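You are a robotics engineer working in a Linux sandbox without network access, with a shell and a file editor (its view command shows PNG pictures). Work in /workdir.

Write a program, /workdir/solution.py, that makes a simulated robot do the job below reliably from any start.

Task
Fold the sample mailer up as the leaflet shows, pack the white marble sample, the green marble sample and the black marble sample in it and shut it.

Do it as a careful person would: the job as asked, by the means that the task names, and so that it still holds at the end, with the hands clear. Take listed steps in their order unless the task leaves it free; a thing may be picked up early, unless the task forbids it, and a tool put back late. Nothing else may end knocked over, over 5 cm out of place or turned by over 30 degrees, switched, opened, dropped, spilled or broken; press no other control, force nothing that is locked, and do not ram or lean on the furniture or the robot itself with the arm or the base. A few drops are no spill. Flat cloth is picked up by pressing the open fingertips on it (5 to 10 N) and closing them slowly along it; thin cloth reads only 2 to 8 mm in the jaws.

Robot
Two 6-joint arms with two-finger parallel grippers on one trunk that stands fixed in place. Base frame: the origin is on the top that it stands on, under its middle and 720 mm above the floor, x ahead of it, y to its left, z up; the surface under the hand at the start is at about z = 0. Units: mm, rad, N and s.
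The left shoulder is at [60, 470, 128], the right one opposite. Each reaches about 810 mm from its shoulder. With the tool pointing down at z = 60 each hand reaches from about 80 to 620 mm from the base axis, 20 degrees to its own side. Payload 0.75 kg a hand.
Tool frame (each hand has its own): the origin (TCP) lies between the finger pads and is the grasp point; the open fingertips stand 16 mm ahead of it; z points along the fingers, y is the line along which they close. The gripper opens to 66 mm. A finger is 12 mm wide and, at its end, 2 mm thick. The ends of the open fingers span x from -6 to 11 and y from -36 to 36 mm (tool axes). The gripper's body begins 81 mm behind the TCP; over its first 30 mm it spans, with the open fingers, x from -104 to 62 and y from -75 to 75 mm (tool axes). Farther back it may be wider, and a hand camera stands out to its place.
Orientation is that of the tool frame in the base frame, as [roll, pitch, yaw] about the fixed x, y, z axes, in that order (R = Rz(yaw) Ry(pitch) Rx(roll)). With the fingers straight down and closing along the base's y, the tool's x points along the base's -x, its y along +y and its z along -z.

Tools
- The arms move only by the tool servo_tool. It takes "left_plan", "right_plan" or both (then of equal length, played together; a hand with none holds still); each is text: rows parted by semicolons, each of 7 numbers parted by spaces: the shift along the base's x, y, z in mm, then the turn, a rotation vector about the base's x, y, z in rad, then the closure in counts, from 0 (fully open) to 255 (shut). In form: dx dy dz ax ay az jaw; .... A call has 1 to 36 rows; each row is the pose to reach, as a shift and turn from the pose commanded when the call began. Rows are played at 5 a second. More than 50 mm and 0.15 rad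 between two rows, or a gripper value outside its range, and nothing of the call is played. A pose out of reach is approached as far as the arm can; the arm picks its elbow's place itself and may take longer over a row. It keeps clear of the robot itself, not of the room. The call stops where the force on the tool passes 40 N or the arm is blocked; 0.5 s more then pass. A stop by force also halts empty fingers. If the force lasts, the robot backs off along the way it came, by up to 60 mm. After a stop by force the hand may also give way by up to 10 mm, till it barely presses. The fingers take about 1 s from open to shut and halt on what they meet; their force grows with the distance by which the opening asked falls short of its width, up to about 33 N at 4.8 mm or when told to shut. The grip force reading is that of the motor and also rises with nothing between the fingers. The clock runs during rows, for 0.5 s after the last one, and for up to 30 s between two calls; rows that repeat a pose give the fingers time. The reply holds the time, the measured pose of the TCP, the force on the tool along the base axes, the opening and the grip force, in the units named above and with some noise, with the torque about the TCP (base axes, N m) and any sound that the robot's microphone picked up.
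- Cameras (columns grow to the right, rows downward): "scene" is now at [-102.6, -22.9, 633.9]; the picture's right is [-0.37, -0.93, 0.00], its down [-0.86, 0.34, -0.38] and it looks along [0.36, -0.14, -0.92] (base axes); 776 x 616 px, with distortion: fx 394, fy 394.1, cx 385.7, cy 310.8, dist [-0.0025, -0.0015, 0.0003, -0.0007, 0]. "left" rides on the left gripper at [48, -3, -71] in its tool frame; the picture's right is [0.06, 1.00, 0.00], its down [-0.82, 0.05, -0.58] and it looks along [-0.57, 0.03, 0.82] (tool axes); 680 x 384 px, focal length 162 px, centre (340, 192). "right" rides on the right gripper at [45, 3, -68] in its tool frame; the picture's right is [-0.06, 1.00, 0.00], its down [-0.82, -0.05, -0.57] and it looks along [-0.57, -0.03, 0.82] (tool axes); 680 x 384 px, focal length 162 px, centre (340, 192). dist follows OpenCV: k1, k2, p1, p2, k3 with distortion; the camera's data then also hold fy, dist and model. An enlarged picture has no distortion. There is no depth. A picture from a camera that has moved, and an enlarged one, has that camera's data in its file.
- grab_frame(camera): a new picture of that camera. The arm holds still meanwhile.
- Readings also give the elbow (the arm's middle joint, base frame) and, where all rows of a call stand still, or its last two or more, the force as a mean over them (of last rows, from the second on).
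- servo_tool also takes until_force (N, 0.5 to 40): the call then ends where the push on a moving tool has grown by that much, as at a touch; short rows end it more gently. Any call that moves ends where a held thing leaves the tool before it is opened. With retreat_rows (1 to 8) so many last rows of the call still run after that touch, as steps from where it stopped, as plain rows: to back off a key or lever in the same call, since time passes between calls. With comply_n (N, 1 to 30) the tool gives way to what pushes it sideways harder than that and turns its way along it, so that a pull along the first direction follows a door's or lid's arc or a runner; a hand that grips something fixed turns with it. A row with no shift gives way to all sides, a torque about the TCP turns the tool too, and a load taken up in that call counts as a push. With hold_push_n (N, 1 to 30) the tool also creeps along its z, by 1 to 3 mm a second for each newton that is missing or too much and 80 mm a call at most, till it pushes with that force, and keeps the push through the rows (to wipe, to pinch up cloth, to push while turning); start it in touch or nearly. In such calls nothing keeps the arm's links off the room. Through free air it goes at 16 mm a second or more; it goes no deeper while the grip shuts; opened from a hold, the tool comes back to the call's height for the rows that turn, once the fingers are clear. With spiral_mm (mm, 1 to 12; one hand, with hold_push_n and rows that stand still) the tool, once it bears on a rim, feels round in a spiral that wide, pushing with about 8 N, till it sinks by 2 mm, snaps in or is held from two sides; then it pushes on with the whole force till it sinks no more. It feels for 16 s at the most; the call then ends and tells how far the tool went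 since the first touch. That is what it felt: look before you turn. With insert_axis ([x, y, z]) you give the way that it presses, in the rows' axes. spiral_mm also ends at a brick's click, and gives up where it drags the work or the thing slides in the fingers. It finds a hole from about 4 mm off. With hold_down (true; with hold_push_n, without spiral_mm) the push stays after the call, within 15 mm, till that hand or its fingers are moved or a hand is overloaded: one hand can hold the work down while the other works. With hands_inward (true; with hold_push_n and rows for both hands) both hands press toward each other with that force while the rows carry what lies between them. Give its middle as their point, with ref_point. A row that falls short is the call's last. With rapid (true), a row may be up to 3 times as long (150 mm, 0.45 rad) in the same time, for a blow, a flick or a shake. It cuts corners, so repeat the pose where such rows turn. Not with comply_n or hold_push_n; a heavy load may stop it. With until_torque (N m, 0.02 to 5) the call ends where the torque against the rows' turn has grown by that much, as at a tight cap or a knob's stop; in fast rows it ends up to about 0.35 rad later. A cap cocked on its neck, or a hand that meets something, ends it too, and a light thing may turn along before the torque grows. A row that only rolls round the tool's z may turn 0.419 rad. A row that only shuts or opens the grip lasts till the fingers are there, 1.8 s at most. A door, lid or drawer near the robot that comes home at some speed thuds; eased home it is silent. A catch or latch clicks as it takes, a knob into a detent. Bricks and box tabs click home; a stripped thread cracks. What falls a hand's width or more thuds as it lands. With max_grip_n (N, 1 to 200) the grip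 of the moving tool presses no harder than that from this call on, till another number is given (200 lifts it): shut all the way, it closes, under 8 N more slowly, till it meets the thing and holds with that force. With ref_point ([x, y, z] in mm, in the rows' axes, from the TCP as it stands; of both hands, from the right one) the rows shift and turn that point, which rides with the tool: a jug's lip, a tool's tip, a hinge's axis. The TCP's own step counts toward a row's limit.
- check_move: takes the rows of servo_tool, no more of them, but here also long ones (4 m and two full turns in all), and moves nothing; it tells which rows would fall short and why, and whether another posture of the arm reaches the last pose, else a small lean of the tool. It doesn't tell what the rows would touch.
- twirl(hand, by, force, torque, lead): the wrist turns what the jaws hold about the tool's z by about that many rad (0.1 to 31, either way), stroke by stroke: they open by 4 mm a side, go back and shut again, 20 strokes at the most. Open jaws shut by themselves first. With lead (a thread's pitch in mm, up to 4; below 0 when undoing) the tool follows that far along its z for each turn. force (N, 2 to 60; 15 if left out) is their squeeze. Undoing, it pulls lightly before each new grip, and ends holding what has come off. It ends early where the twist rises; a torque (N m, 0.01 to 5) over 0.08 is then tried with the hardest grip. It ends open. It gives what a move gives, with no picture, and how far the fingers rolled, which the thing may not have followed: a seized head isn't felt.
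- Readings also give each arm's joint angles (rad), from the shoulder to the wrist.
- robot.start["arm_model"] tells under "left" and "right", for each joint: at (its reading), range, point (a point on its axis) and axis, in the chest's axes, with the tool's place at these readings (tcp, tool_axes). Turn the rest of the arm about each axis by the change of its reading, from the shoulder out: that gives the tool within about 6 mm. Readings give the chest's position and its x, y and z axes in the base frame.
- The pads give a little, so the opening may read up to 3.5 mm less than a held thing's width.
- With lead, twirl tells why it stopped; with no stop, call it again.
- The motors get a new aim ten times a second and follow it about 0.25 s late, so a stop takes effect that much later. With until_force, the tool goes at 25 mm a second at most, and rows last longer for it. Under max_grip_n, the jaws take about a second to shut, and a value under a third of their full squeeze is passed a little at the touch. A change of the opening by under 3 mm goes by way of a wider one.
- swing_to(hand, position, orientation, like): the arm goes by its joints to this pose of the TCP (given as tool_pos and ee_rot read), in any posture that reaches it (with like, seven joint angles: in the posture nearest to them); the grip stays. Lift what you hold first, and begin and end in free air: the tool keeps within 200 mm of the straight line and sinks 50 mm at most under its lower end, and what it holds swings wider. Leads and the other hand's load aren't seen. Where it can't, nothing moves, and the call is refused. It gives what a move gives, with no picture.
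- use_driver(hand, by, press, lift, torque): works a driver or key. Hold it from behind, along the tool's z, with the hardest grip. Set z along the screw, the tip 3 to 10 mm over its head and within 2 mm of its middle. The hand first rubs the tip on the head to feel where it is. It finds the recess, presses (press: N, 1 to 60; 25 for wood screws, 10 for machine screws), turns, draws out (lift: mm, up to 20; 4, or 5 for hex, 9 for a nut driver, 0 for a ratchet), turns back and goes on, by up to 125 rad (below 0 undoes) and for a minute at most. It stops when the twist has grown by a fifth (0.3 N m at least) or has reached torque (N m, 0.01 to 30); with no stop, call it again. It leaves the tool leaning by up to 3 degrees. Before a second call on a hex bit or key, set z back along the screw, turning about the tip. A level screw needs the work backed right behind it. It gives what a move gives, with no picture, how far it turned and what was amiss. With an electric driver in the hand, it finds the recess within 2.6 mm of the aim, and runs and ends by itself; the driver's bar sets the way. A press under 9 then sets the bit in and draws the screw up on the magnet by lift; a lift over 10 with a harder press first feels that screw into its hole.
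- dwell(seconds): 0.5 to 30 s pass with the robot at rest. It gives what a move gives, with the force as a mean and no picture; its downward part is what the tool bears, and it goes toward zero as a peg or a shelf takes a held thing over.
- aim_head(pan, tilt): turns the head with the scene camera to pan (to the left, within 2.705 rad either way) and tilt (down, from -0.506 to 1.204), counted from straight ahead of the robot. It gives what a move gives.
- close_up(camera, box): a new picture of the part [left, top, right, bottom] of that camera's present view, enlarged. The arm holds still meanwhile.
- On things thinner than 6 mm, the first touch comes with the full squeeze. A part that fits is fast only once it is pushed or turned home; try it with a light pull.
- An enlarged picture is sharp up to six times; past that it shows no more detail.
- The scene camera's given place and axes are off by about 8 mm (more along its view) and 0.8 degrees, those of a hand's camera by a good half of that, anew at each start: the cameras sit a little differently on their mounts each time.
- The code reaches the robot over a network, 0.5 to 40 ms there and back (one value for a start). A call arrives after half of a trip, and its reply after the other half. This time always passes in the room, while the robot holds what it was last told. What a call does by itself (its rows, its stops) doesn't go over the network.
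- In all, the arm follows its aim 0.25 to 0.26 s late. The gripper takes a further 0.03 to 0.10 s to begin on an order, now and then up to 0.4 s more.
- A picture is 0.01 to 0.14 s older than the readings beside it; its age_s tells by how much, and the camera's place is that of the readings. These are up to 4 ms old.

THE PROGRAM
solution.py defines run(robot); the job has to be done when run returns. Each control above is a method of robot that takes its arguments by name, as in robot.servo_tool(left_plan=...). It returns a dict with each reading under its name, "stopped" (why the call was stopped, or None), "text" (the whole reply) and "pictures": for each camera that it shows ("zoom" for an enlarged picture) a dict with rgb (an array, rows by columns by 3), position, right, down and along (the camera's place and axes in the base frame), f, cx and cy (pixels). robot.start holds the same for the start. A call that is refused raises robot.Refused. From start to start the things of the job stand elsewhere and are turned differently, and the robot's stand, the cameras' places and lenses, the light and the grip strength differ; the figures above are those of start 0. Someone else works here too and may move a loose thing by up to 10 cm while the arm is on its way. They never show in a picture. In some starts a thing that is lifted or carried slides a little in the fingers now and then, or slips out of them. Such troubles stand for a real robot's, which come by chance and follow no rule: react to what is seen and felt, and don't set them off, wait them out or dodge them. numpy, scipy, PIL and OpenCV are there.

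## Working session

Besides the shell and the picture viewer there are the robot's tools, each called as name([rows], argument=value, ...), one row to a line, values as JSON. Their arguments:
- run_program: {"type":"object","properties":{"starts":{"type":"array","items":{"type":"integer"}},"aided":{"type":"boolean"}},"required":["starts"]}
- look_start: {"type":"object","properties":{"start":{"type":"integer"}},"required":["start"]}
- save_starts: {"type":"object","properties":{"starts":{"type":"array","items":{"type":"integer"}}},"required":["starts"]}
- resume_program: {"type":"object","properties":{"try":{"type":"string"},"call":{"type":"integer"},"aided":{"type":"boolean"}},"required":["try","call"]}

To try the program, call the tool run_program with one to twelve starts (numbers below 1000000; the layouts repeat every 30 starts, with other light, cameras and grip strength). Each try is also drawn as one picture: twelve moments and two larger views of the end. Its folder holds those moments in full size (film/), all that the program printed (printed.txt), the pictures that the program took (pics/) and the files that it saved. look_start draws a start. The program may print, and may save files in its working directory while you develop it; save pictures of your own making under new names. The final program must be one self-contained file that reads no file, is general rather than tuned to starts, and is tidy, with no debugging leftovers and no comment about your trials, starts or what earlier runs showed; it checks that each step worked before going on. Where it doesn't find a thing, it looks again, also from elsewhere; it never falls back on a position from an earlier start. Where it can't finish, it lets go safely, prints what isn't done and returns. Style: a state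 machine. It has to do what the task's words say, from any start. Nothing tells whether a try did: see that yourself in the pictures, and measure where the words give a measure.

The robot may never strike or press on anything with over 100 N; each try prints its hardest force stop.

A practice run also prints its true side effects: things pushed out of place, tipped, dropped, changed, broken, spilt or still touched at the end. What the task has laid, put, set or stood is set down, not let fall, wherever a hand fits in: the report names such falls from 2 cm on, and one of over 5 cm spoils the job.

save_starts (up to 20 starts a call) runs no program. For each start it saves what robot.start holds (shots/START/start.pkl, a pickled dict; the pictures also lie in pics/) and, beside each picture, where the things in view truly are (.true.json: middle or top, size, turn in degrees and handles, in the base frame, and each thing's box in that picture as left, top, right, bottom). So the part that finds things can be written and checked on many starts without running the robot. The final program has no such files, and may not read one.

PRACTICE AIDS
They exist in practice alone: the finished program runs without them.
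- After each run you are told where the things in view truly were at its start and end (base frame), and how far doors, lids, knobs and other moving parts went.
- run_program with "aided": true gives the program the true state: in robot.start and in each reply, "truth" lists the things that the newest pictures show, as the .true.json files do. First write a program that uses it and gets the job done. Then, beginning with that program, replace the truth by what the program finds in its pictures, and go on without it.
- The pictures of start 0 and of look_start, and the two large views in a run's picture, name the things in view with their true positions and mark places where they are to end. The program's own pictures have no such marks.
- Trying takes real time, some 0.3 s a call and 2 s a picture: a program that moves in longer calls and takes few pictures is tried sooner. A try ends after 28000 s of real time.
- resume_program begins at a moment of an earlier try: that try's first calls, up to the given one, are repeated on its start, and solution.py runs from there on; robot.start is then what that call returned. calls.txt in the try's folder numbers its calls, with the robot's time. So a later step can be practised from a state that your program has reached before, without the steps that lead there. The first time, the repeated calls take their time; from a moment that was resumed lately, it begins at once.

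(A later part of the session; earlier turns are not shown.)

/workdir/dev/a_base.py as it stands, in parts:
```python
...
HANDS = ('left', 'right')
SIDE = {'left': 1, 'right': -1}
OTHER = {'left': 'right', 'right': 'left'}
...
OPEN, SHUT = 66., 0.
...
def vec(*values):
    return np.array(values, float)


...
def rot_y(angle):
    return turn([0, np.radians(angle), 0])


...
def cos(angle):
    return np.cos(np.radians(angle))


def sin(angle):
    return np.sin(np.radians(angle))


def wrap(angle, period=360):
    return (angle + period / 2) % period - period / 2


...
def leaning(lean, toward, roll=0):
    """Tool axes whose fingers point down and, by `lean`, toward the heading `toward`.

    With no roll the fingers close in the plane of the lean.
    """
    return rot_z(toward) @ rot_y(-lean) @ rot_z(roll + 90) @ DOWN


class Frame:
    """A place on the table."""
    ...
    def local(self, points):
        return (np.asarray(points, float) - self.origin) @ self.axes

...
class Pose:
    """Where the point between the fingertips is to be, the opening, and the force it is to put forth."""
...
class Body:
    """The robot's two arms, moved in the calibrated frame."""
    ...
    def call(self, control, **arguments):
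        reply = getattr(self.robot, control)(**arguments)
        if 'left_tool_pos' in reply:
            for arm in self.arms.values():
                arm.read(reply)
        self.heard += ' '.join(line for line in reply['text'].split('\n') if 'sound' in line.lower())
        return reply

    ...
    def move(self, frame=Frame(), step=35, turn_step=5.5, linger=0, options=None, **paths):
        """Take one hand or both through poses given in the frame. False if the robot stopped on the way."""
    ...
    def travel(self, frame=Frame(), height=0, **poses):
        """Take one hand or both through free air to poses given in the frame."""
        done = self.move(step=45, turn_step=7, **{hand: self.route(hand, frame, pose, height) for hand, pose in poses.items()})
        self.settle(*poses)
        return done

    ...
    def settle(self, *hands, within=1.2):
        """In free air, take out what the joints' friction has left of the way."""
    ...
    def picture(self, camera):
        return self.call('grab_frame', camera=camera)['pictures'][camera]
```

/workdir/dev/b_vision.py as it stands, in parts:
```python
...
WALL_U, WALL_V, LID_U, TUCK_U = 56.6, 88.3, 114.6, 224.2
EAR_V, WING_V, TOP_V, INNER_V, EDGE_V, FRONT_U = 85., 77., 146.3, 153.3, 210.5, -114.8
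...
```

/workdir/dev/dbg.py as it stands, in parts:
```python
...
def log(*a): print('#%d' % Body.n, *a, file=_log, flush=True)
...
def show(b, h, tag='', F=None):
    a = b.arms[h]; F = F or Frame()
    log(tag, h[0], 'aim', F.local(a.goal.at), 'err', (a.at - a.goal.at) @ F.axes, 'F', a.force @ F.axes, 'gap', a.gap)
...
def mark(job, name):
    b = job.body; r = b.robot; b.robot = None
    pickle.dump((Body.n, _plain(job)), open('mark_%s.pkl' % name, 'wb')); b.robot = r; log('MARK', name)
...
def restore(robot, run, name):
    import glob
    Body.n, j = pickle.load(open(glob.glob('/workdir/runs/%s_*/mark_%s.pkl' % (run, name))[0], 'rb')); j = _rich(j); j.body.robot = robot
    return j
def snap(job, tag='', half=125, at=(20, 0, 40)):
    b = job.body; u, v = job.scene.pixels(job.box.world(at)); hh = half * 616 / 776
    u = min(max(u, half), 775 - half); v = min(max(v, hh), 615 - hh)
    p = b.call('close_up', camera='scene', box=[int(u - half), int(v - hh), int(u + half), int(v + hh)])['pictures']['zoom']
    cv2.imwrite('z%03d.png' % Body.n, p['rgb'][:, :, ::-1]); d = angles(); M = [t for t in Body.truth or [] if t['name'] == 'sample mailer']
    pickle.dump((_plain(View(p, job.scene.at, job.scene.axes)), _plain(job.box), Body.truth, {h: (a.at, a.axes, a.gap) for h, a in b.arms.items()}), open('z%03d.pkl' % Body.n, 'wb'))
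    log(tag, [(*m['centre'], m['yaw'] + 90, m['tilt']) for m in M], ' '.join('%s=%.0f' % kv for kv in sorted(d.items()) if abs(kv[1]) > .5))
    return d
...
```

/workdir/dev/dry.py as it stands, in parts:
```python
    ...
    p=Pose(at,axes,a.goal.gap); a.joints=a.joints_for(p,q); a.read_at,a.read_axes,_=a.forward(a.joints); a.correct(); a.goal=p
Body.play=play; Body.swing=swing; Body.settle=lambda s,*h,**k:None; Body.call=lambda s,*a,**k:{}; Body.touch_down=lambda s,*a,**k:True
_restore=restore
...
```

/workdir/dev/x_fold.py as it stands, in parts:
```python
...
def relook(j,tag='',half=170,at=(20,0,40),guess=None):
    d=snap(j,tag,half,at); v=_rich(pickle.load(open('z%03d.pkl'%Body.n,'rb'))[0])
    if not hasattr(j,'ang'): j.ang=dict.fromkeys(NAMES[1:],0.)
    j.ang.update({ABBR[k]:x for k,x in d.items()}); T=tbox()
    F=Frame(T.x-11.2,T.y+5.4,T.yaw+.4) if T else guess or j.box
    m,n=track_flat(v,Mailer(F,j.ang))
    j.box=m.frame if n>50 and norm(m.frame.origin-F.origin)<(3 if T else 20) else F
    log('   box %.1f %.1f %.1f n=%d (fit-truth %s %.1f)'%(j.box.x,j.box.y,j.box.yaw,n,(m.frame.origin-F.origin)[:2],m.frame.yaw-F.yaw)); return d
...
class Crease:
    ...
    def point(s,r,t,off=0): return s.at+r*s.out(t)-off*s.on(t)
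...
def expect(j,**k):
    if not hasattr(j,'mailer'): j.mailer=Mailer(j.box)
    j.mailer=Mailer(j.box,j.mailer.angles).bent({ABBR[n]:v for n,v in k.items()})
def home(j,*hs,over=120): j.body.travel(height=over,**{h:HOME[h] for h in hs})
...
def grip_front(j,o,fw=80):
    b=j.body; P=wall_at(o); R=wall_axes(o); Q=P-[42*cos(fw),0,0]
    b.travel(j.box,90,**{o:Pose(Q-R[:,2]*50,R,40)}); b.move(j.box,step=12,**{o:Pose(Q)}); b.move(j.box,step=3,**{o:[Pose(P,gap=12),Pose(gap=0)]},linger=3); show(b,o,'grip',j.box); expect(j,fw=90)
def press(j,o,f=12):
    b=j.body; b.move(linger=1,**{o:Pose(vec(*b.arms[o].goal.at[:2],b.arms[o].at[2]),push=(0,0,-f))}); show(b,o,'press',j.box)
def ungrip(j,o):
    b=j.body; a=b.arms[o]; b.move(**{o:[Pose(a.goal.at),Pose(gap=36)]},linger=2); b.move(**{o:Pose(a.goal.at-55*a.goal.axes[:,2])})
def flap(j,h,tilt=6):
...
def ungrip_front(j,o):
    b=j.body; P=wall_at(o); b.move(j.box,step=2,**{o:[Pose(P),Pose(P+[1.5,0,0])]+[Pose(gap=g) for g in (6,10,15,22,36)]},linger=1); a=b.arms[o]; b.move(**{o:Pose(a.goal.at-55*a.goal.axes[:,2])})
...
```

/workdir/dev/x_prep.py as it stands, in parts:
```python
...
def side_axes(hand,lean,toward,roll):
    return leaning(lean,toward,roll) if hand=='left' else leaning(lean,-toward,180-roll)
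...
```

```bash
cd /workdir; sed -i "s/self.heard += ' '.join(line for line in reply\['text'\].split('\\\\n') if 'sound' in line.lower())/self.heard += str(reply.get('heard') or '')/" dev/a_base.py; grep -n heard dev/a_base.py
cat > dev/x_lid.py <<'EOF'
def stand_back(j,h,bw=73):
    b=j.body; s=SIDE[h]; R=side_axes(h,60,-90,90); P=lambda u,v:Pose((u+2,s*v,122),R,SHUT); u0=WALL_U+122/np.tan(np.radians(bw))
    b.travel(j.box,122,**{h:P(u0+16,170)}); b.move(j.box,step=14,**{h:P(u0+16,108)}); b.move(j.box,step=8,**{h:P(WALL_U-4,108)},linger=1); expect(j,bw=88); show(b,h,'stand',j.box); snap(j,'stood',130,(30,0,60))
    b.move(j.box,step=3,**{h:P(WALL_U+22,108)}); b.move(j.box,**{h:P(WALL_U+24,190)}); expect(j,bw=85); snap(j,'left',130,(30,0,60))
def roll2(j,h):
    b=j.body; s=SIDE[h]; U=-15; o=OTHER[h]
    def B(v,z,L,gap,x=(0,0)):
        return Pose((U,s*(v+gap/2*cos(L)),z-gap/2*sin(L)),side_axes(h,L,-90,180),gap,push=(0,s*x[0],x[1]))
    arc=lambda t,r:(WALL_V+r*cos(t)+3*sin(t),1.5+r*sin(t)-3*cos(t))
    b.travel(j.box,70,**{h:B(235,70,20,0)})
    b.move(j.box,step=14,**{h:[B(*arc(15,140),20,0),B(*arc(18,120),20,0)]+[B(*arc(t,r),22,g) for t,r,g in ((35,115,0),(50,110,20),(65,106,45),(80,106,66),(90,106,66))]}); expect(j,**{h[0]+'ow':90}); snap(j,'upright',110,(0,s*70,50))
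    def R(psi):
        v0=np.interp(psi,(0,90),(WALL_V,WALL_V-7)); r=np.interp(psi,(0,90,180),(47,41,42)); off=np.interp(psi,(0,90,180),(3,1.5,1.5))
        v,z=v0-r*sin(psi)+off*cos(psi),59.5+r*cos(psi)+off*sin(psi); L=np.interp(psi,(90,150,160),(22,4,0))
        return B(v,z,L,min(66,(np.interp(psi,(120,160),(96,94))-v)/cos(L)),(-2*cos(psi)*(psi<90),-2*sin(psi)*(psi<130)))
    for a0,a1 in ((0,65),(65,135),(135,160)):
        b.move(j.box,step=8,**{h:[R(p) for p in np.linspace(a0,a1,8)[1:]]}); expect(j,**{h[0]+'wt':min(a1,90),h[0]+'iw':max(a1-90,0)}); show(b,h,a1,j.box); snap(j,'roll',110,(0,s*70,50))
    expect(j,**{h[0]+'iw':90}); return lock(j,h)
def lock(j,h):
    b=j.body; s=SIDE[h]; b.heard=''
    def P(z,gap,f=0): return Pose((-15,s*85,z),side_axes(h,0,-90,180),gap,push=(0,0,-f))
    for grip in (7,7,20,7):
        b.move(j.box,step=2,linger=6,options=dict(max_grip_n=grip),**{h:P(21,0)}); show(b,h,'light',j.box); snap(j,'',90,(0,s*70,30))
        b.move(j.box,step=2,linger=1,**{h:[P(19,0,6),P(16,0,10)]}); show(b,h,'down',j.box); snap(j,'',90,(0,s*70,30))
        b.move(j.box,linger=3,**{h:P(18,20)})
        if 'click' in b.heard: break
    b.move(j.box,linger=1,options=dict(max_grip_n=200),**{h:P(18,32)}); b.move(j.box,**{h:P(80,32)}); snap(j,'free',110,(0,s*70,50)); return 'click' in b.heard
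def pack(j):
    b=j.body; h='left'; R=leaning(10,0,90); b.picture('scene') ; S=sorted([t for t in Body.truth if t['name']=='marble sample'],key=lambda t:-t['centre'][0]) if Body.truth else [dict(centre=c,yaw=90) for c in ((150,275),(90,270),(30,270))]
    log([(t['centre'],t['yaw']) for t in S])
    for k,(t,v) in enumerate(zip(S,(-27,27,0))):
        F=Frame(*t['centre'][:2],wrap(t['yaw']-90,180)+90); F.origin+=[-6,3,0]*np.array(Body.truth is not None)*0
        b.travel(F,90,left=Pose((0,0,45),R,56)); b.move(F,step=12,left=Pose((1,0,5))); b.move(left=Pose(gap=0),linger=4); show(b,h,'got',F)
        b.travel(j.box,100,left=Pose((6,v,85),R)); b.move(j.box,step=14,left=Pose((6,v,14))); b.settle(h); b.move(j.box,step=3,linger=1,left=Pose((6,v,7))); show(b,h,'set',j.box)
        b.move(left=Pose(gap=41),linger=3); b.move(j.box,step=14,left=Pose((6,v,28)))
        if k==1:
            b.move(j.box,linger=3,left=Pose((6,0,28),gap=0)); b.move(j.box,step=8,left=[Pose((6,0,8))]+[Pose(gap=g) for g in (15,25,35,45,52,58)],linger=2); b.move(j.box,left=Pose(gap=50),linger=1)
        b.move(j.box,left=Pose((0,v*(k!=1),90))); snap(j,'packed',100,(0,0,30)); log([(t['centre'],t['yaw']) for t in Body.truth or [] if t['name']=='marble sample'])
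def hold_side(j,o):
    b=j.body; s=SIDE[o]; R=side_axes(o,22,0,90); P=vec(-25,s*85,38)
    b.travel(j.box,100,**{o:Pose(P-45*R[:,2],R,32)}); b.move(j.box,step=12,**{o:Pose(P)}); b.move(linger=4,**{o:Pose(gap=0)}); press(j,o,8)
def tuck(j,h,top=105):
    b=j.body; s=SIDE[h]
    def P(t,gap,v=55):
        c=Crease((WALL_U+np.interp(t,(0,15,60),(10,-6,0)),s*v),180); c.at[2]=169
        return Pose(c.point(26,90+t),rot_y(-t)@side_axes(h,80,-90,90),gap)
    b.travel(j.box,190,**{h:P(0,50,140)}); b.move(j.box,step=15,**{h:P(0,50)}); b.move(linger=4,**{h:Pose(gap=0)}); show(b,h,'tuck',j.box)
    for t0,t1 in ((0,20),(20,50),(50,top)):
        b.move(j.box,step=6,**{h:[P(t,0) for t in np.linspace(t0,t1,6)[1:]]}); expect(j,tf=t1); snap(j,t1,130,(30,0,120))
    b.call('dwell',seconds=4); b.move(j.box,**{h:[P(t,0) for t in np.linspace(top,66,4)[1:]]}); expect(j,tf=66); b.move(linger=3,**{h:Pose(gap=24)}); b.move(j.box,**{h:P(66,24,150)}); snap(j,'free',130,(30,0,120))
def wing(j,h,last=13):
    b=j.body; s=SIDE[h]; R=side_axes(h,60,-90,90); key=h[0]+'lw'
    def P(u,v,gap=OPEN): return Pose((u+gap/2,s*v,108),R,gap)
    def A(w): return P(np.interp(w,(30,90,140),(44,52,58))-40*sin(w)+2*cos(w),WING_V+40*cos(w)+3*sin(w))
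    b.travel(j.box,115,**{h:P(84,165)}); b.move(j.box,step=14,**{h:P(84,114)})
    for way,w in (([P(45,114)],15),([A(35)],35),([A(x) for x in (50,65,80,95)],95),([A(x) for x in (110,125,135)],135)):
        b.move(j.box,step=8,**{h:way}); expect(j,**{key:w}); snap(j,w,130,(30,0,100))
    b.move(j.box,step=3,linger=2,**{h:Pose((66-last,s*48,108),R,last).__class__((65-last/2,s*48,108),R,last)}); expect(j,**{key:160}); show(b,h,'pinch',j.box); b.call('dwell',seconds=5); snap(j,'held',130,(30,0,100))
    b.move(j.box,step=4,linger=2,**{h:P(10,48)}); b.move(j.box,step=14,**{h:P(10,150)}); expect(j,**{key:92}); snap(j,'free',130,(30,0,100))
def fork(lam,t,lean,r2,v=0,h='left'):
    e=lambda a:vec(-sin(a),0,cos(a)); n=lambda a:vec(cos(a),0,sin(a))
    C=vec(WALL_U,v,59.5)+109.6*e(lam); z=vec(sin(lean),0,-cos(lean)); y=vec(cos(lean),0,sin(lean))
    f2=C+r2*e(lam+t)+1.5*n(lam+t); return f2,y,z,C,e(lam),n(lam)
def shut(j,h='left'):
    b=j.body; s=SIDE[h]
    def P(lam,t,r2=26,gap=None,f=0):
        lean=np.interp(lam,(32,75),(0,25)); f2,y,z,C,e,n=fork(lam,t,lean,r2,s*15)
        if gap is None: gap=(C+1.5*n-f2)@n/(y@n)
        return Pose(f2+gap/2*y,rot_y(-lean)@side_axes(h,15,-90,90),gap)
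    first=P(-4,50,gap=50); b.travel(j.box,215,**{h:Pose(first.at+[0,0,20],first.axes,50)})
    for way in ([(-4,50,26,50),(0,75,26,44),(4,100,26,36),(8,115,26,30)],[(16,115),(24,115)],[(32,115),(40,115)],[(48,115),(56,115,24)],[(64,115,22),(75,115,20)]):
        b.move(j.box,step=7,**{h:[P(*p) for p in way]}); expect(j,l=way[-1][0],tf=way[-1][1]); show(b,h,way[-1],j.box); snap(j,'',130,(0,0,90))
    g=b.arms[h].goal; R=side_axes(h,15,-90,90); tip=j.box.local(g.at)+g.gap/2*vec(cos(25),0,sin(25))
    b.move(j.box,step=5,**{h:Pose(tip-[33,0,0],R,OPEN)}); snap(j,'',130,(0,0,60))
    b.move(j.box,step=5,**{h:[Pose((-28-33,s*15,66),push=(0,0,-3)),Pose((-28-33,s*15,60),push=(0,0,-8))]}); expect(j,l=90,tf=90); show(b,h,'down',j.box); b.call('dwell',seconds=5); snap(j,'down',130,(0,0,60))
    b.move(j.box,step=4,**{h:Pose((-28-33,s*15,85))}); b.move(j.box,**{h:Pose((-28-33,s*60,150))}); snap(j,'free',130,(0,0,60)); home(j,h,over=150); b.call('dwell',seconds=5); snap(j,'end',100,(0,0,40))
EOF
cat > dev/e19.py <<'EOF'
def run(robot):
    j=restore(robot,'038','rightup'); b=j.body; expect(j,fw=90,bw=73,lfe=80,rfe=85,lbe=80,rbe=85,row=44)
    stand_back(j,'right'); ok=roll2(j,'right'); ungrip_front(j,'left'); home(j,*HANDS); relook(j,'side',200); mark(j,'rside'); assert ok or Body.truth is None
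    grip_front(j,'right',87); flap(j,'left'); ok=roll2(j,'left'); ungrip_front(j,'right'); home(j,*HANDS); relook(j,'side',200); mark(j,'tray'); assert ok or Body.truth is None
    pack(j); home(j,'left'); relook(j,'packed',200); mark(j,'packed')
    hold_side(j,'left'); wing(j,'right',17); ungrip(j,'left'); home(j,*HANDS); relook(j,'wing',200); mark(j,'wing')
    hold_side(j,'right'); tuck(j,'left'); wing(j,'left',13); ungrip(j,'right'); home(j,*HANDS); relook(j,'wings',200); mark(j,'wings')
    shut(j)
EOF
dev/mk.sh a_base.py b_vision.py c_model.py dbg.py x_prep.py x_fold.py x_lid.py e19.py; sed -i 's/^Body.play=play;/Body.picture=lambda s,c:None; Body.play=play;/' dev/dry.py; python3 dev/dry.py | cut -c1-170; grep -n MARK runs/038*/log.txt; tail -5 runs/038*/log.txt | cut -c1-200
```

```text
234:        self.heard = ''
241:        self.heard += str(reply.get('heard') or '')
   r [ 112. -108.  122.] q456 [1.4 0.9 1.1] fing:right wing -0
   r [  55. -108.  122.] q456 [1.5 0.9 1. ] fing:right wing -1
   r [  81. -108.  122.] q456 [1.5 0.9 1.1] fing:right wing -1
   r [ -15. -122.   95.] q456 [ 0.4  0.8 -2.4] fing:right inner -1
   r [-15. -71.  69.] q456 [ 0.4  0.8 -2.3] fing:right inner -1 fing:right top 6 fing:right front ear 10 fing:right outer 7
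   r [-15. -73.  28.] q456 [ 0.1  0.9 -2.2] fing:right inner -1 fing:right front ear 5 fing:right outer 6 fing:right top 9
   r [-15. -80.  21.] q456 [ 0.1  1.1 -2.1] hand 17 fing:right inner -1 fing:right front ear 3 fing:right outer 4 fing:right top 4
   r [-15. -85.  21.] q456 [ 0.1  1.1 -2.1] hand 19 fing:right inner -1 fing:right front ear -1 fing:right outer -1 fing:right top 0
   r [-15. -85.  16.] q456 [ 0.1  1.  -2.1] hand 22 fing:right inner -1 fing:right front ear -1 fing:right outer -1 fing:right top -1
   r [-15. -85.  18.] q456 [ 0.1  1.1 -2.1] hand 22 fing:right inner -0 fing:right front ear -1 fing:right outer 0 fing:right top 1
   r [-15. -85.  21.] q456 [ 0.1  1.1 -2.1] hand 22 fing:right inner -1 fing:right front ear -1 fing:right outer -1 fing:right top 0
   r [-15. -85.  16.] q456 [ 0.1  1.  -2.1] hand 22 fing:right inner -1 fing:right front ear -1 fing:right outer -1 fing:right top -1
   r [-15. -85.  18.] q456 [ 0.1  1.1 -2.1] hand 22 fing:right inner -0 fing:right front ear -1 fing:right outer 0 fing:right top 1
   r [-15. -85.  21.] q456 [ 0.1  1.1 -2.1] hand 22 fing:right inner -1 fing:right front ear -1 fing:right outer -1 fing:right top 0
   r [-15. -85.  16.] q456 [ 0.1  1.  -2.1] hand 22 fing:right inner -1 fing:right front ear -1 fing:right outer -1 fing:right top -1
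   r [-15. -85.  18.] q456 [ 0.1  1.1 -2.1] hand 22 fing:right inner -0 fing:right front ear -1 fing:right outer 0 fing:right top 1
   r [-15. -85.  21.] q456 [ 0.1  1.1 -2.1] hand 22 fing:right inner -1 fing:right front ear -1 fing:right outer -1 fing:right top 0
   r [-15. -85.  16.] q456 [ 0.1  1.  -2.1] hand 22 fing:right inner -1 fing:right front ear -1 fing:right outer -1 fing:right top -1
   r [-15. -85.  18.] q456 [ 0.1  1.1 -2.1] hand 22 fing:right inner -0 fing:right front ear -1 fing:right outer 0 fing:right top 1
   r [-15. -85.  18.] q456 [ 0.1  1.1 -2.1] hand 22 fing:right front ear 10
   r [-15. -85.  80.] q456 [ 0.1  1.2 -2.1] hand 24
   l [-55.  48.  34.] q456 [0.1 0.7 2.7] fing:front -1
   r [-57. -48.  34.] q456 [0.2 0.8 2.6] fing:front -1
   r [-57. -52.  38.] q456 [0.3 0.6 2.5] fing:front -1 fing:right inner 10
   r [-57. -48.  34.] q456 [0.2 0.8 2.6] fing:front -1
   r [-57. -48.  34.] q456 [0.2 0.8 2.6] fing:front -1
   l [-30. 193. 100.] q456 [ 1.5  0.7 -0.6] fing:left inner -1
   l [-15. 122.  95.] q456 [ 0.3  0.8 -2.3] fing:left inner -0
   l [-15.  71.  69.] q456 [ 0.3  0.7 -2.2] fing:left inner -1 fing:left outer 6 fing:left top 7 fing:left front ear 8
   l [-15.  73.  28.] q456 [ 0.1  0.9 -2. ] fing:left outer 6 fing:left inner -1 fing:left front ear 1
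   l [-15.  80.  21.] q456 [-0.  1. -2.] hand 17 fing:left outer 4 fing:left inner -1 fing:left front ear -1 fing:left top 6
   l [-15.  85.  21.] q456 [-0.  1. -2.] hand 19 fing:left outer -1 fing:left top 1 fing:left inner -1 fing:left front ear -1
   l [-15.  85.  16.] q456 [-0.  1. -2.] hand 22 fing:left outer -1 fing:left top 0 fing:left inner -1 fing:left front ear -1
   l [-15.  85.  18.] q456 [-0.  1. -2.] hand 23 fing:left outer 0 fing:left top 2 fing:left inner -0 fing:left front ear -1
   l [-15.  85.  21.] q456 [-0.  1. -2.] hand 22 fing:left outer -1 fing:left top 1 fing:left inner -1 fing:left front ear -1
   l [-15.  85.  16.] q456 [-0.  1. -2.] hand 22 fing:left outer -1 fing:left top 0 fing:left inner -1 fing:left front ear -1
   l [-15.  85.  18.] q456 [-0.  1. -2.] hand 23 fing:left outer 0 fing:left top 2 fing:left inner -0 fing:left front ear -1
   l [-15.  85.  21.] q456 [-0.  1. -2.] hand 22 fing:left outer -1 fing:left top 1 fing:left inner -1 fing:left front ear -1
   l [-15.  85.  16.] q456 [-0.  1. -2.] hand 22 fing:left outer -1 fing:left top 0 fing:left inner -1 fing:left front ear -1
   l [-15.  85.  18.] q456 [-0.  1. -2.] hand 23 fing:left outer 0 fing:left top 2 fing:left inner -0 fing:left front ear -1
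   l [-15.  85.  21.] q456 [-0.  1. -2.] hand 22 fing:left outer -1 fing:left top 1 fing:left inner -1 fing:left front ear -1
   l [-15.  85.  16.] q456 [-0.  1. -2.] hand 22 fing:left outer -1 fing:left top 0 fing:left inner -1 fing:left front ear -1
   l [-15.  85.  18.] q456 [-0.  1. -2.] hand 23 fing:left outer 0 fing:left top 2 fing:left inner -0 fing:left front ear -1
   l [-15.  85.  18.] q456 [-0.  1. -2.] hand 23 fing:left front ear 6
   l [-15.  85.  80.] q456 [-0.   1.2 -2. ] hand 25 fing:left front ear 7
   r [-55. -48.  34.] q456 [0.2 0.8 2.6] fing:front -1
   l [  6. -27.   7.] q456 [-0.2  1.2 -1.8] fing:right inner 3 fing:right outer 10 fing:right top 4
   l [  6. -27.  28.] q456 [-0.2  1.2 -1.8] fing:right inner 8 fing:right top 8
   l [ 6. 27.  7.] q456 [-0.2  1.  -1.8] fing:left outer 9 fing:left top 5 fing:left inner 3
   l [ 6. 27. 28.] q456 [-0.2  1.1 -1.8] fing:left top 9 fing:left inner 7
   l [-25.  85.  38.] q456 [-0.5  1.  -1.5] fing:left front ear 8
   l [-25.  85.  38.] q456 [-0.5  1.  -1.5] fing:left outer -1 fing:left top -0 fing:left inner -1 fing:left front ear -1
   l [-25.  85.  38.] q456 [-0.5  1.  -1.5] fing:left outer -1 fing:left top -0 fing:left inner -1 fing:left front ear -1
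   r [ 117. -114.  108.] q456 [1.4 0.9 1. ] fing:right wing 4
   r [  78. -114.  108.] q456 [1.5 0.9 1. ] fing:right wing -0
   r [ 46. -77. 108.] q456 [1.6 0.8 1. ] fing:lid 10
   r [ 61. -51. 108.] q456 [1.6 0.8 1. ] fing:right wing -1
   r [ 56. -48. 108.] q456 [1.6 0.7 1. ] fing:lid -0 fing:right wing -1
   r [ 43. -48. 108.] q456 [1.6 0.7 1. ] fing:lid -1 fing:right wing -0
   r [  43. -150.  108.] q456 [1.5 0.9 0.9] fing:lid 7 fing:right wing 8
   l [-25.  85.  38.] q456 [-0.5  1.  -1.5] fing:left outer -1 fing:left top -0 fing:left inner -1 fing:left front ear -1
   r [-25. -85.  38.] q456 [-0.4  1.  -1.6] fing:right inner -1 fing:right front ear -1 fing:right outer -1 fing:right top -1
   r [-25. -85.  38.] q456 [-0.4  1.  -1.6] fing:right inner -1 fing:right front ear -1 fing:right outer -1 fing:right top -1
   l [ 67.  55. 195.] q456 [1.9 0.9 0.8] fing:tuck -1
   l [ 42.  55. 193.] q456 [2.1 0.8 0.4] fing:tuck -1
   l [ 35.  55. 186.] q456 [ 2.3  0.8 -0.3] fing:tuck 9
   l [ 31.  55. 162.] q456 [ 2.6  1.1 -1.5] fing:tuck 4
   l [ 33.  55. 180.] q456 [ 2.4  0.9 -0.7] fing:tuck -1
   l [ 33.  55. 180.] q456 [ 2.4  0.9 -0.7] fing:tuck 1
   l [117. 114. 108.] q456 [1.4 0.8 1.1] fing:left wing 3
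   l [ 78. 114. 108.] q456 [1.5 0.8 1. ] fing:left wing -1
   l [ 46.  77. 108.] q456 [1.6 0.7 1. ] fing:lid 10
   l [ 61.  51. 108.] q456 [1.6 0.6 1.1] fing:left wing -1
   l [ 58.  48. 108.] q456 [1.6 0.6 1.1] fing:lid -1 fing:left wing -1
   l [ 43.  48. 108.] q456 [1.6 0.6 1. ] fing:lid -1 fing:left wing -0
   l [ 43. 150. 108.] q456 [1.5 0.8 0.9] fing:lid 7 fing:left wing 8
   r [-25. -85.  38.] q456 [-0.4  1.  -1.6] fing:right inner -1 fing:right front ear -1 fing:right outer -1 fing:right top -1
   l [ 34.  15. 155.] q456 [0.1 1.2 2.6] fing:tuck -1 fing:lid 3
   l [  8.  15. 141.] q456 [0.1 1.2 2.7] fing:lid 2 fing:tuck -1
   l [-10.  15. 122.] q456 [0.  1.  2.8] fing:lid -1 fing:tuck -1
   l [-24.  15. 101.] q456 [-0.2  0.9  2.9] j6 lim 0.12 fing:lid -1 fing:tuck -1
   l [-33.  15.  75.] q456 [-0.5  0.8  3.2] j6 lim -0.17 fing:lid -1 fing:tuck -1 fing:front 8
   l [-52.  15.  81.] q456 [0.1 0.9 2.8] j6 lim -0.07 fing:front 6 fing:lid -1
   l [-61.  15.  60.] q456 [0.1 0.9 2.8] fing:lid -1 fing:tuck 9
   l [-61.  15.  85.] q456 [0.1 0.9 2.8] fing:lid -1
10:#469 MARK rightup
28:#497 MARK rightside
38:#515 MARK leftup
56:#542 MARK leftside
#533 !! left hand out of reach, approached as far as the arm can: row 1 (row 1: the arm can't take that pose from this posture; short by 0.0 mm and 0.052 rad)
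#535 free [(257.0, -13.0, 2.0, -1.0, 0)] bw=76 fw=90 lfe=92 liw=63 low=51 lwt=30 rbe=72 rfe=86 riw=62 row=44 rwt=28
#542 side [(257.0, -12.0, 2.0, -1.0, 0)] liw=63 lwt=30 rwt=28
#542    box 245.8 -6.6 -0.6 n=33 (fit-truth [0.3 0.3] -0.4)
#542 MARK leftside
```

```bash
cd /workdir; sed -i 's/side_axes(h,15,-90,90)/side_axes(h,15,-90,-90)/g; s/P(84,165)/P(88,165)/; s/P(84,114)/P(88,114)/' dev/x_lid.py; dev/mk.sh a_base.py b_vision.py c_model.py dbg.py x_prep.py x_fold.py x_lid.py e19.py; dev/D | grep -v 'hand [12]'
```

```text
(no output)
```

resume_program(try="038_start29", call=469, aided=true)

```text
start 29: the program crashed; ended at 893 s after 50 calls; force stops 0; side effects: none; picture: runs/042_start29/film.png
truly, at the start (base frame, mm): sample mailer middle [56.0, -273.0, 2.0], turned -98.0 degrees; marble sample middle [264.0, -22.0, 8.0], turned -92.0 degrees; sample mailer inside top [60.0, -274.0, 3.0], turned -98.0 degrees; marble sample middle [400.0, -10.0, 8.0], turned -176.0 degrees; marble sample middle [221.0, 112.0, 8.0], turned -149.0 degrees; tumbler barrel middle [415.0, 425.0, 50.0], turned -90.0 degrees; thumb nut middle [395.0, 315.0, 8.0], turned 90.0 degrees; barrel lid middle [295.0, 315.0, 13.0], turned -90.0 degrees; tumbler frame middle [365.0, 663.0, 48.0], turned -90.0 degrees; leaflet middle [628.0, 640.0, 133.0], turned -90.0 degrees; sample mailer tuck flap middle [303.0, -308.0, 2.0], turned to -0.0 degrees (shut 90.0, open 0.0); leaflet middle [510.0, -277.0, 133.0], turned -85.0 degrees; sample mailer right lid wing middle [211.0, -394.0, 2.0], turned to 0.0 degrees (shut 90.0, open 0.0); sample mailer lid middle [223.0, -297.0, 2.0], turned to -0.0 degrees (shut 90.0, open 0.0); sample mailer right back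 ear middle [124.0, -394.0, 2.0], turned to 0.0 degrees (shut 90.0, open 0.0); sample mailer back wall middle [140.0, -285.0, 2.0], turned to -0.0 degrees (shut 90.0, open 0.0)
truly, at the end (base frame, mm): sample mailer middle [264.0, -19.0, 2.0], turned -90.0 degrees; marble sample middle [93.0, 268.0, 8.0], turned -91.0 degrees; sample mailer inside top [268.0, -19.0, 3.0], turned -90.0 degrees; marble sample middle [152.0, 277.0, 8.0], turned 90.0 degrees; marble sample middle [33.0, 275.0, 8.0], turned 90.0 degrees; barrel lid middle [295.0, 315.0, 13.0], turned -90.0 degrees; tumbler barrel middle [415.0, 425.0, 50.0], turned -90.0 degrees; thumb nut middle [395.0, 315.0, 8.0], turned 90.0 degrees; bearing block middle [240.0, 585.0, 14.0], turned -93.0 degrees; sample mailer left inner wall middle [263.0, 163.0, 3.0], turned to 0.5 degrees (shut 90.0, open 0.0); bearing block middle [240.0, 645.0, 14.0], turned -80.0 degrees; leaflet middle [540.0, -282.0, 133.0], turned -92.0 degrees; sample mailer left wall top middle [263.0, 131.0, 2.0], turned to 0.0 degrees (shut 90.0, open 0.0); sample mailer right lid wing middle [345.0, -116.0, 113.0], turned to 1.4 degrees (shut 90.0, open 0.0); sample mailer right wall top middle [265.0, -145.0, 50.0], turned to 32.7 degrees (shut 90.0, open 0.0); sample mailer left lid wing middle [345.0, 80.0, 113.0], turned to 0.2 degrees (shut 90.0, open 0.0)
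truly, parts that move: sample mailer tuck flap turns from 90 (shut) to 0 (open) degrees: -0 at the start, -0 to 1.6 on the way, 1.6 at the end; sample mailer right lid wing turns from 90 (shut) to 0 (open) degrees: 0 at the start, 0 to 4.3 on the way, 1.4 at the end; sample mailer lid turns from 90 (shut) to 0 (open) degrees: -0 at the start, -0.1 to 3.3 on the way, 0.3 at the end; sample mailer right back ear turns from 90 (shut) to 0 (open) degrees: 0 at the start, 0 to 92.7 on the way, 76.5 at the end; sample mailer back wall turns from 90 (shut) to 0 (open) degrees: -0 at the start, -0 to 91.3 on the way, 77.4 at the end; sample mailer left front ear turns from 90 (shut) to 0 (open) degrees: 78.8 at the start, 78.8 to 78.8 on the way, 78.8 at the end; sample mailer front wall turns from 90 (shut) to 0 (open) degrees: 89.5 at the start, 82.9 to 91.5 on the way, 82.9 at the end; sample mailer right inner wall turns from 90 (shut) to 0 (open) degrees: 1.4 at the start, 1.3 to 122.2 on the way, 71.4 at the end
Traceback (most recent call last):
  File "solution.py", line 1027, in run
    stand_back(j,'right'); ok=roll2(j,'right'); ungrip_front(j,'left'); home(j,*HANDS); relook(j,'side',200); mark(j,'rside'); assert ok or Body.truth is None
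                                                                                                                                      ^^^^^^^^^^^^^^^^^^^^^^^^
AssertionError
```

```bash
cd /workdir; dev/L 130 170
```

```text
/workdir/runs/042_start29
#472 stand r aim [ 54.6 -108. 122. ] err [ 3.1 -0.1 1.2] F [ 3.5 -0.2 -0.1] gap 0.1
#473 stood @258,-7,1.0 bw=91 fw=90 l=3 lbe=77 lfe=79 low=1 rbe=87 riw=1 rlw=4 rwt=1
#476 left @258,-7,1.0 bw=82 fw=90 lbe=77 lfe=79 low=1 rfe=85 riw=1 rlw=2 rwt=1
#483 upright @257,-8,1.0 fw=90 lbe=77 lfe=79 low=1 rbe=88 rfe=89 riw=4 rlw=2 row=87 rwt=5
#484 65 r aim [-15. -70.7 69. ] err [0.1 1.8 1. ] F [1.1 1.7 4. ] gap 55.6
#485 roll @257,-8,1.0 bw=76 fw=90 lbe=77 lfe=79 low=1 rbe=93 rfe=90 riw=14 rlw=2 row=89 rwt=56
#486 135 r aim [-15. -73.1 27.9] err [0.3 3.3 3. ] F [-0.7 -2.1 2.7] gap 45.1
#487 roll @257,-8,1.0 bw=77 fw=89 lbe=77 lfe=79 low=1 rbe=89 rfe=89 riw=69 rlw=2 row=87 rwt=61
#488 !! stopped in row 7 (right hand): the held thing left the tool; the commanded pose is now the measured one
#488 160 r aim [-14.1 -76. 25. ] err [0. 0. 0.] F [-0.4 -0.2 0.1] gap 30.2
#489 roll @258,-8,1.0 bw=78 fw=90 lbe=77 lfe=79 low=1 rbe=89 rfe=89 riw=99 rlw=2 row=89 rwt=52
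#490 light r aim [-15. -85. 21.] err [-0. 5.2 7.7] F [ 0.3 3.6 -1.8] gap 22.8
#491 [(258, -8, 4, 0, 2)] bw=79 fw=92 lbe=77 lfe=79 low=1 rbe=89 rfe=90 riw=108 rlw=2 row=89 rwt=50
#492 down r aim [-15. -85. 16.] err [-0.2 3.5 3.4] F [0.5 5.1 8.2] gap 20.5
#493 @257,-9,0.0 bw=79 fw=89 lbe=77 lfe=79 low=1 rbe=89 rfe=90 riw=112 rlw=1 row=89 rwt=53
#495 light r aim [-15. -85. 21.] err [2.5 1.8 7. ] F [-0.8 0.6 -2.3] gap 17.3
#496 @257,-9,0.0 bw=80 fw=89 lbe=77 lfe=79 low=1 rbe=89 rfe=90 riw=113 rlw=1 row=90 rwt=52
#497 down r aim [-15. -85. 16.] err [-1.4 -1.5 -0.4] F [-0.5 1.3 6.8] gap 10.5
#498 @256,-9,0.0 bw=81 fw=89 lbe=77 lfe=79 low=1 rbe=90 rfe=90 riw=122 rlw=1 row=90 rwt=55
#500 light r aim [-15. -85. 21.] err [ 4.1 -0.5 4.7] F [ 1.5 -0.4 -2.7] gap 8.1
#501 [(258, -7, 2, 1, 1)] bw=81 fw=90 lbe=77 lfe=79 low=1 rbe=90 rfe=90 riw=121 rlw=1 row=90 rwt=58
#502 down r aim [-15. -85. 16.] err [3.7 0.1 8.6] F [ 0.7 -2.1 19.7] gap 8.4
#503 @258,-7,1.0 bw=81 fw=90 lbe=77 lfe=79 low=1 rbe=90 rfe=90 riw=120 rlw=1 row=90 rwt=60
#505 light r aim [-15. -85. 21.] err [3.4 0.5 6. ] F [ 0.7 -1.4 -2.4] gap 9.2
#506 @258,-7,1.0 bw=81 fw=90 lbe=77 lfe=79 low=1 rbe=90 rfe=90 riw=121 rlw=1 row=90 rwt=58
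#507 down r aim [-15. -85. 16.] err [1.5 0.4 2.2] F [1.5 4.1 8.1] gap 8.8
#508 @258,-6,1.0 bw=82 fw=90 lbe=77 lfe=79 low=1 rbe=90 rfe=90 riw=119 rlw=1 row=90 rwt=60
#512 free [(258, -8, 2, 0, 1)] fw=89 lbe=77 lfe=79 low=1 rbe=80 rfe=86 riw=72 rlw=1 row=51 rwt=33
#519 side @264,-19,0.0 rlw=1 rwt=33
#519 box 253.2 -12.3 0.8 n=92 (fit-truth [0.4 1.3] 0.4)
#519 MARK rside
AssertionError
```

```bash
cd /workdir; cat > /tmp/ld.py <<'EOF'
import pickle,glob,numpy as np
np.set_printoptions(precision=2,suppress=True,linewidth=200)
D=[]
for f in sorted(glob.glob('runs/0[23]*/loads.pkl')+glob.glob('runs/04*/loads.pkl')):
    with open(f,'rb') as h:
        while True:
            try: d=pickle.load(h); d['run']=f[5:8]; D.append(d)
            except EOFError: break
print(len(D), sorted({d['run'] for d in D}))
# keep only records before any stop in that run
keep=[]
for d in D: keep.append(d)
K=np.array([72,200,130,40,110,10.])
for hand in ('left','right'):
    S=[d for d in keep if d['h']==hand]
    lag=np.array([(d['q']-d['qc'])*1e3 for d in S]); tau=np.array([d['tau'] for d in S])
    lever=np.array([-(d['J'][2]+np.cross(d['J'][3:].T,-130*d['R'][:,2])[:,2]) for d in S])
    for i in range(6):
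        A=np.c_[tau[:,i],lever[:,i],np.ones(len(S))]; w=np.ones(len(S))
        for _ in range(20):
            c=np.linalg.lstsq(A*w[:,None],lag[:,i]*w,rcond=None)[0]; r=lag[:,i]-A@c; w=1/np.sqrt(1+(r/1.)**2)
        print(hand,i,np.round(c,4),'K',-1e3/c[0],'res pct',np.percentile(np.abs(r),[50,75,90]),'lever range',lever[:,i].min(),lever[:,i].max())
EOF
python3 /tmp/ld.py; sed -n '/^#488/,/^#489/p' runs/042*/texts.txt | cut -c1-220
```

```text
2493 ['022', '023', '024', '025', '026', '027', '028', '029', '030', '031', '032', '033', '034', '035', '036', '037', '038', '039', '040', '041', '042']
left 0 [-12.06   0.     1.57] K 82.89740214280152 res pct [3.72 6.26 9.32] lever range -0.0 -0.0
left 1 [-3.64  0.01  2.34] K 274.89654946633544 res pct [ 3.6  11.   22.66] lever range 184.64629623489637 554.232042747558
left 2 [-4.13  0.01  6.95] K 242.1431665540441 res pct [ 3.39  6.7  10.55] lever range 149.19242426963336 327.5042999626714
left 3 [-16.66   0.11  -0.31] K 60.03523104114462 res pct [3.14 5.67 8.31] lever range -51.815830868429046 22.43058283372809
left 4 [-6.24 -0.   -0.97] K 160.20486454210172 res pct [3.39 5.92 9.26] lever range -50.60042088654741 35.38012797374357
left 5 [-36.45 239.3    3.12] K 27.431604841050884 res pct [ 3.77  6.61 10.28] lever range -0.01818984018629788 0.017056906498280622
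right 0 [-9.7   0.    0.42] K 103.05267846028532 res pct [3.09 5.86 8.93] lever range -0.0 -0.0
right 1 [-3.4   0.02  0.25] K 293.9446502773496 res pct [ 3.77  7.91 14.86] lever range 209.2405650394626 588.6413824775428
right 2 [-4.28  0.06 -7.32] K 233.5522043714494 res pct [3.03 6.17 9.33] lever range 147.75668177501393 319.15026793187695
right 3 [-15.84   0.13   0.21] K 63.11199556111791 res pct [ 3.83  7.15 10.94] lever range -46.195457612923306 33.49562743328679
right 4 [-8.84  0.05 -0.9 ] K 113.09637762781193 res pct [3.24 6.39 9.76] lever range -51.97853334212594 25.849037908642856
right 5 [-55.11  85.42   1.09] K 18.144999440621724 res pct [ 4.43  7.91 11.6 ] lever range -0.019866365027031208 0.03563609597191242
#488 servo_tool ['chest axes', 'chest position', 'head pan, tilt', 'left_contact_force', 'left_ee_rot', 'left_elbow', 'left_finger_gap', 'left_ft_torque', 'left_gripper_force', 'left_joint angles', 'left_tool_pos', 'pict
time_s: 854.2
left_tool_pos: [198.8, 40.3, 46.9]
left_ee_rot: [-3.126, -0.296, -1.564]
left_contact_force: [-0.3, 1.0, 2.6]
left_ft_torque: [-0.25, -0.03, 0.05]
left_finger_gap: 2.1
left_gripper_force: 32.6
left_joint angles: [1.222, 0.286, 0.0, 1.85, 0.126, 0.721, 2.721]
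left_elbow: [107.7, 337.0, 397.9]
right_tool_pos: [243.5, -85.8, 43.1]
right_ee_rot: [-3.126, 0.044, -0.002]
right_contact_force: [-0.4, -0.2, 0.1]
right_ft_torque: [0.04, 0.0, -0.04]
right_finger_gap: 30.2
right_gripper_force: 4.1
right_joint angles: [1.103, 0.368, 0.0, 1.703, 0.052, 1.077, -2.061]
right_elbow: [129.8, -325.0, 385.4]
right joints allow a turn about the tool's z of: [5.061, -0.873]
chest position: [0.0, -0.0, 128.2]
chest axes: [[1.0, 0.0, 0.0], [0.0, 1.0, 0.0], [0.0, 0.0, 1.0]]
head pan, tilt: [0.0, 1.098]
stops so far: 3, the hardest at 40 N
stopped in row 7 (right hand): the held thing left the tool; the commanded pose is now the measured one
#489 close_up ['3.51 times; it has an f, cx and cy of its own', 'pictures', 'stopped', 'text', 'truth']
```

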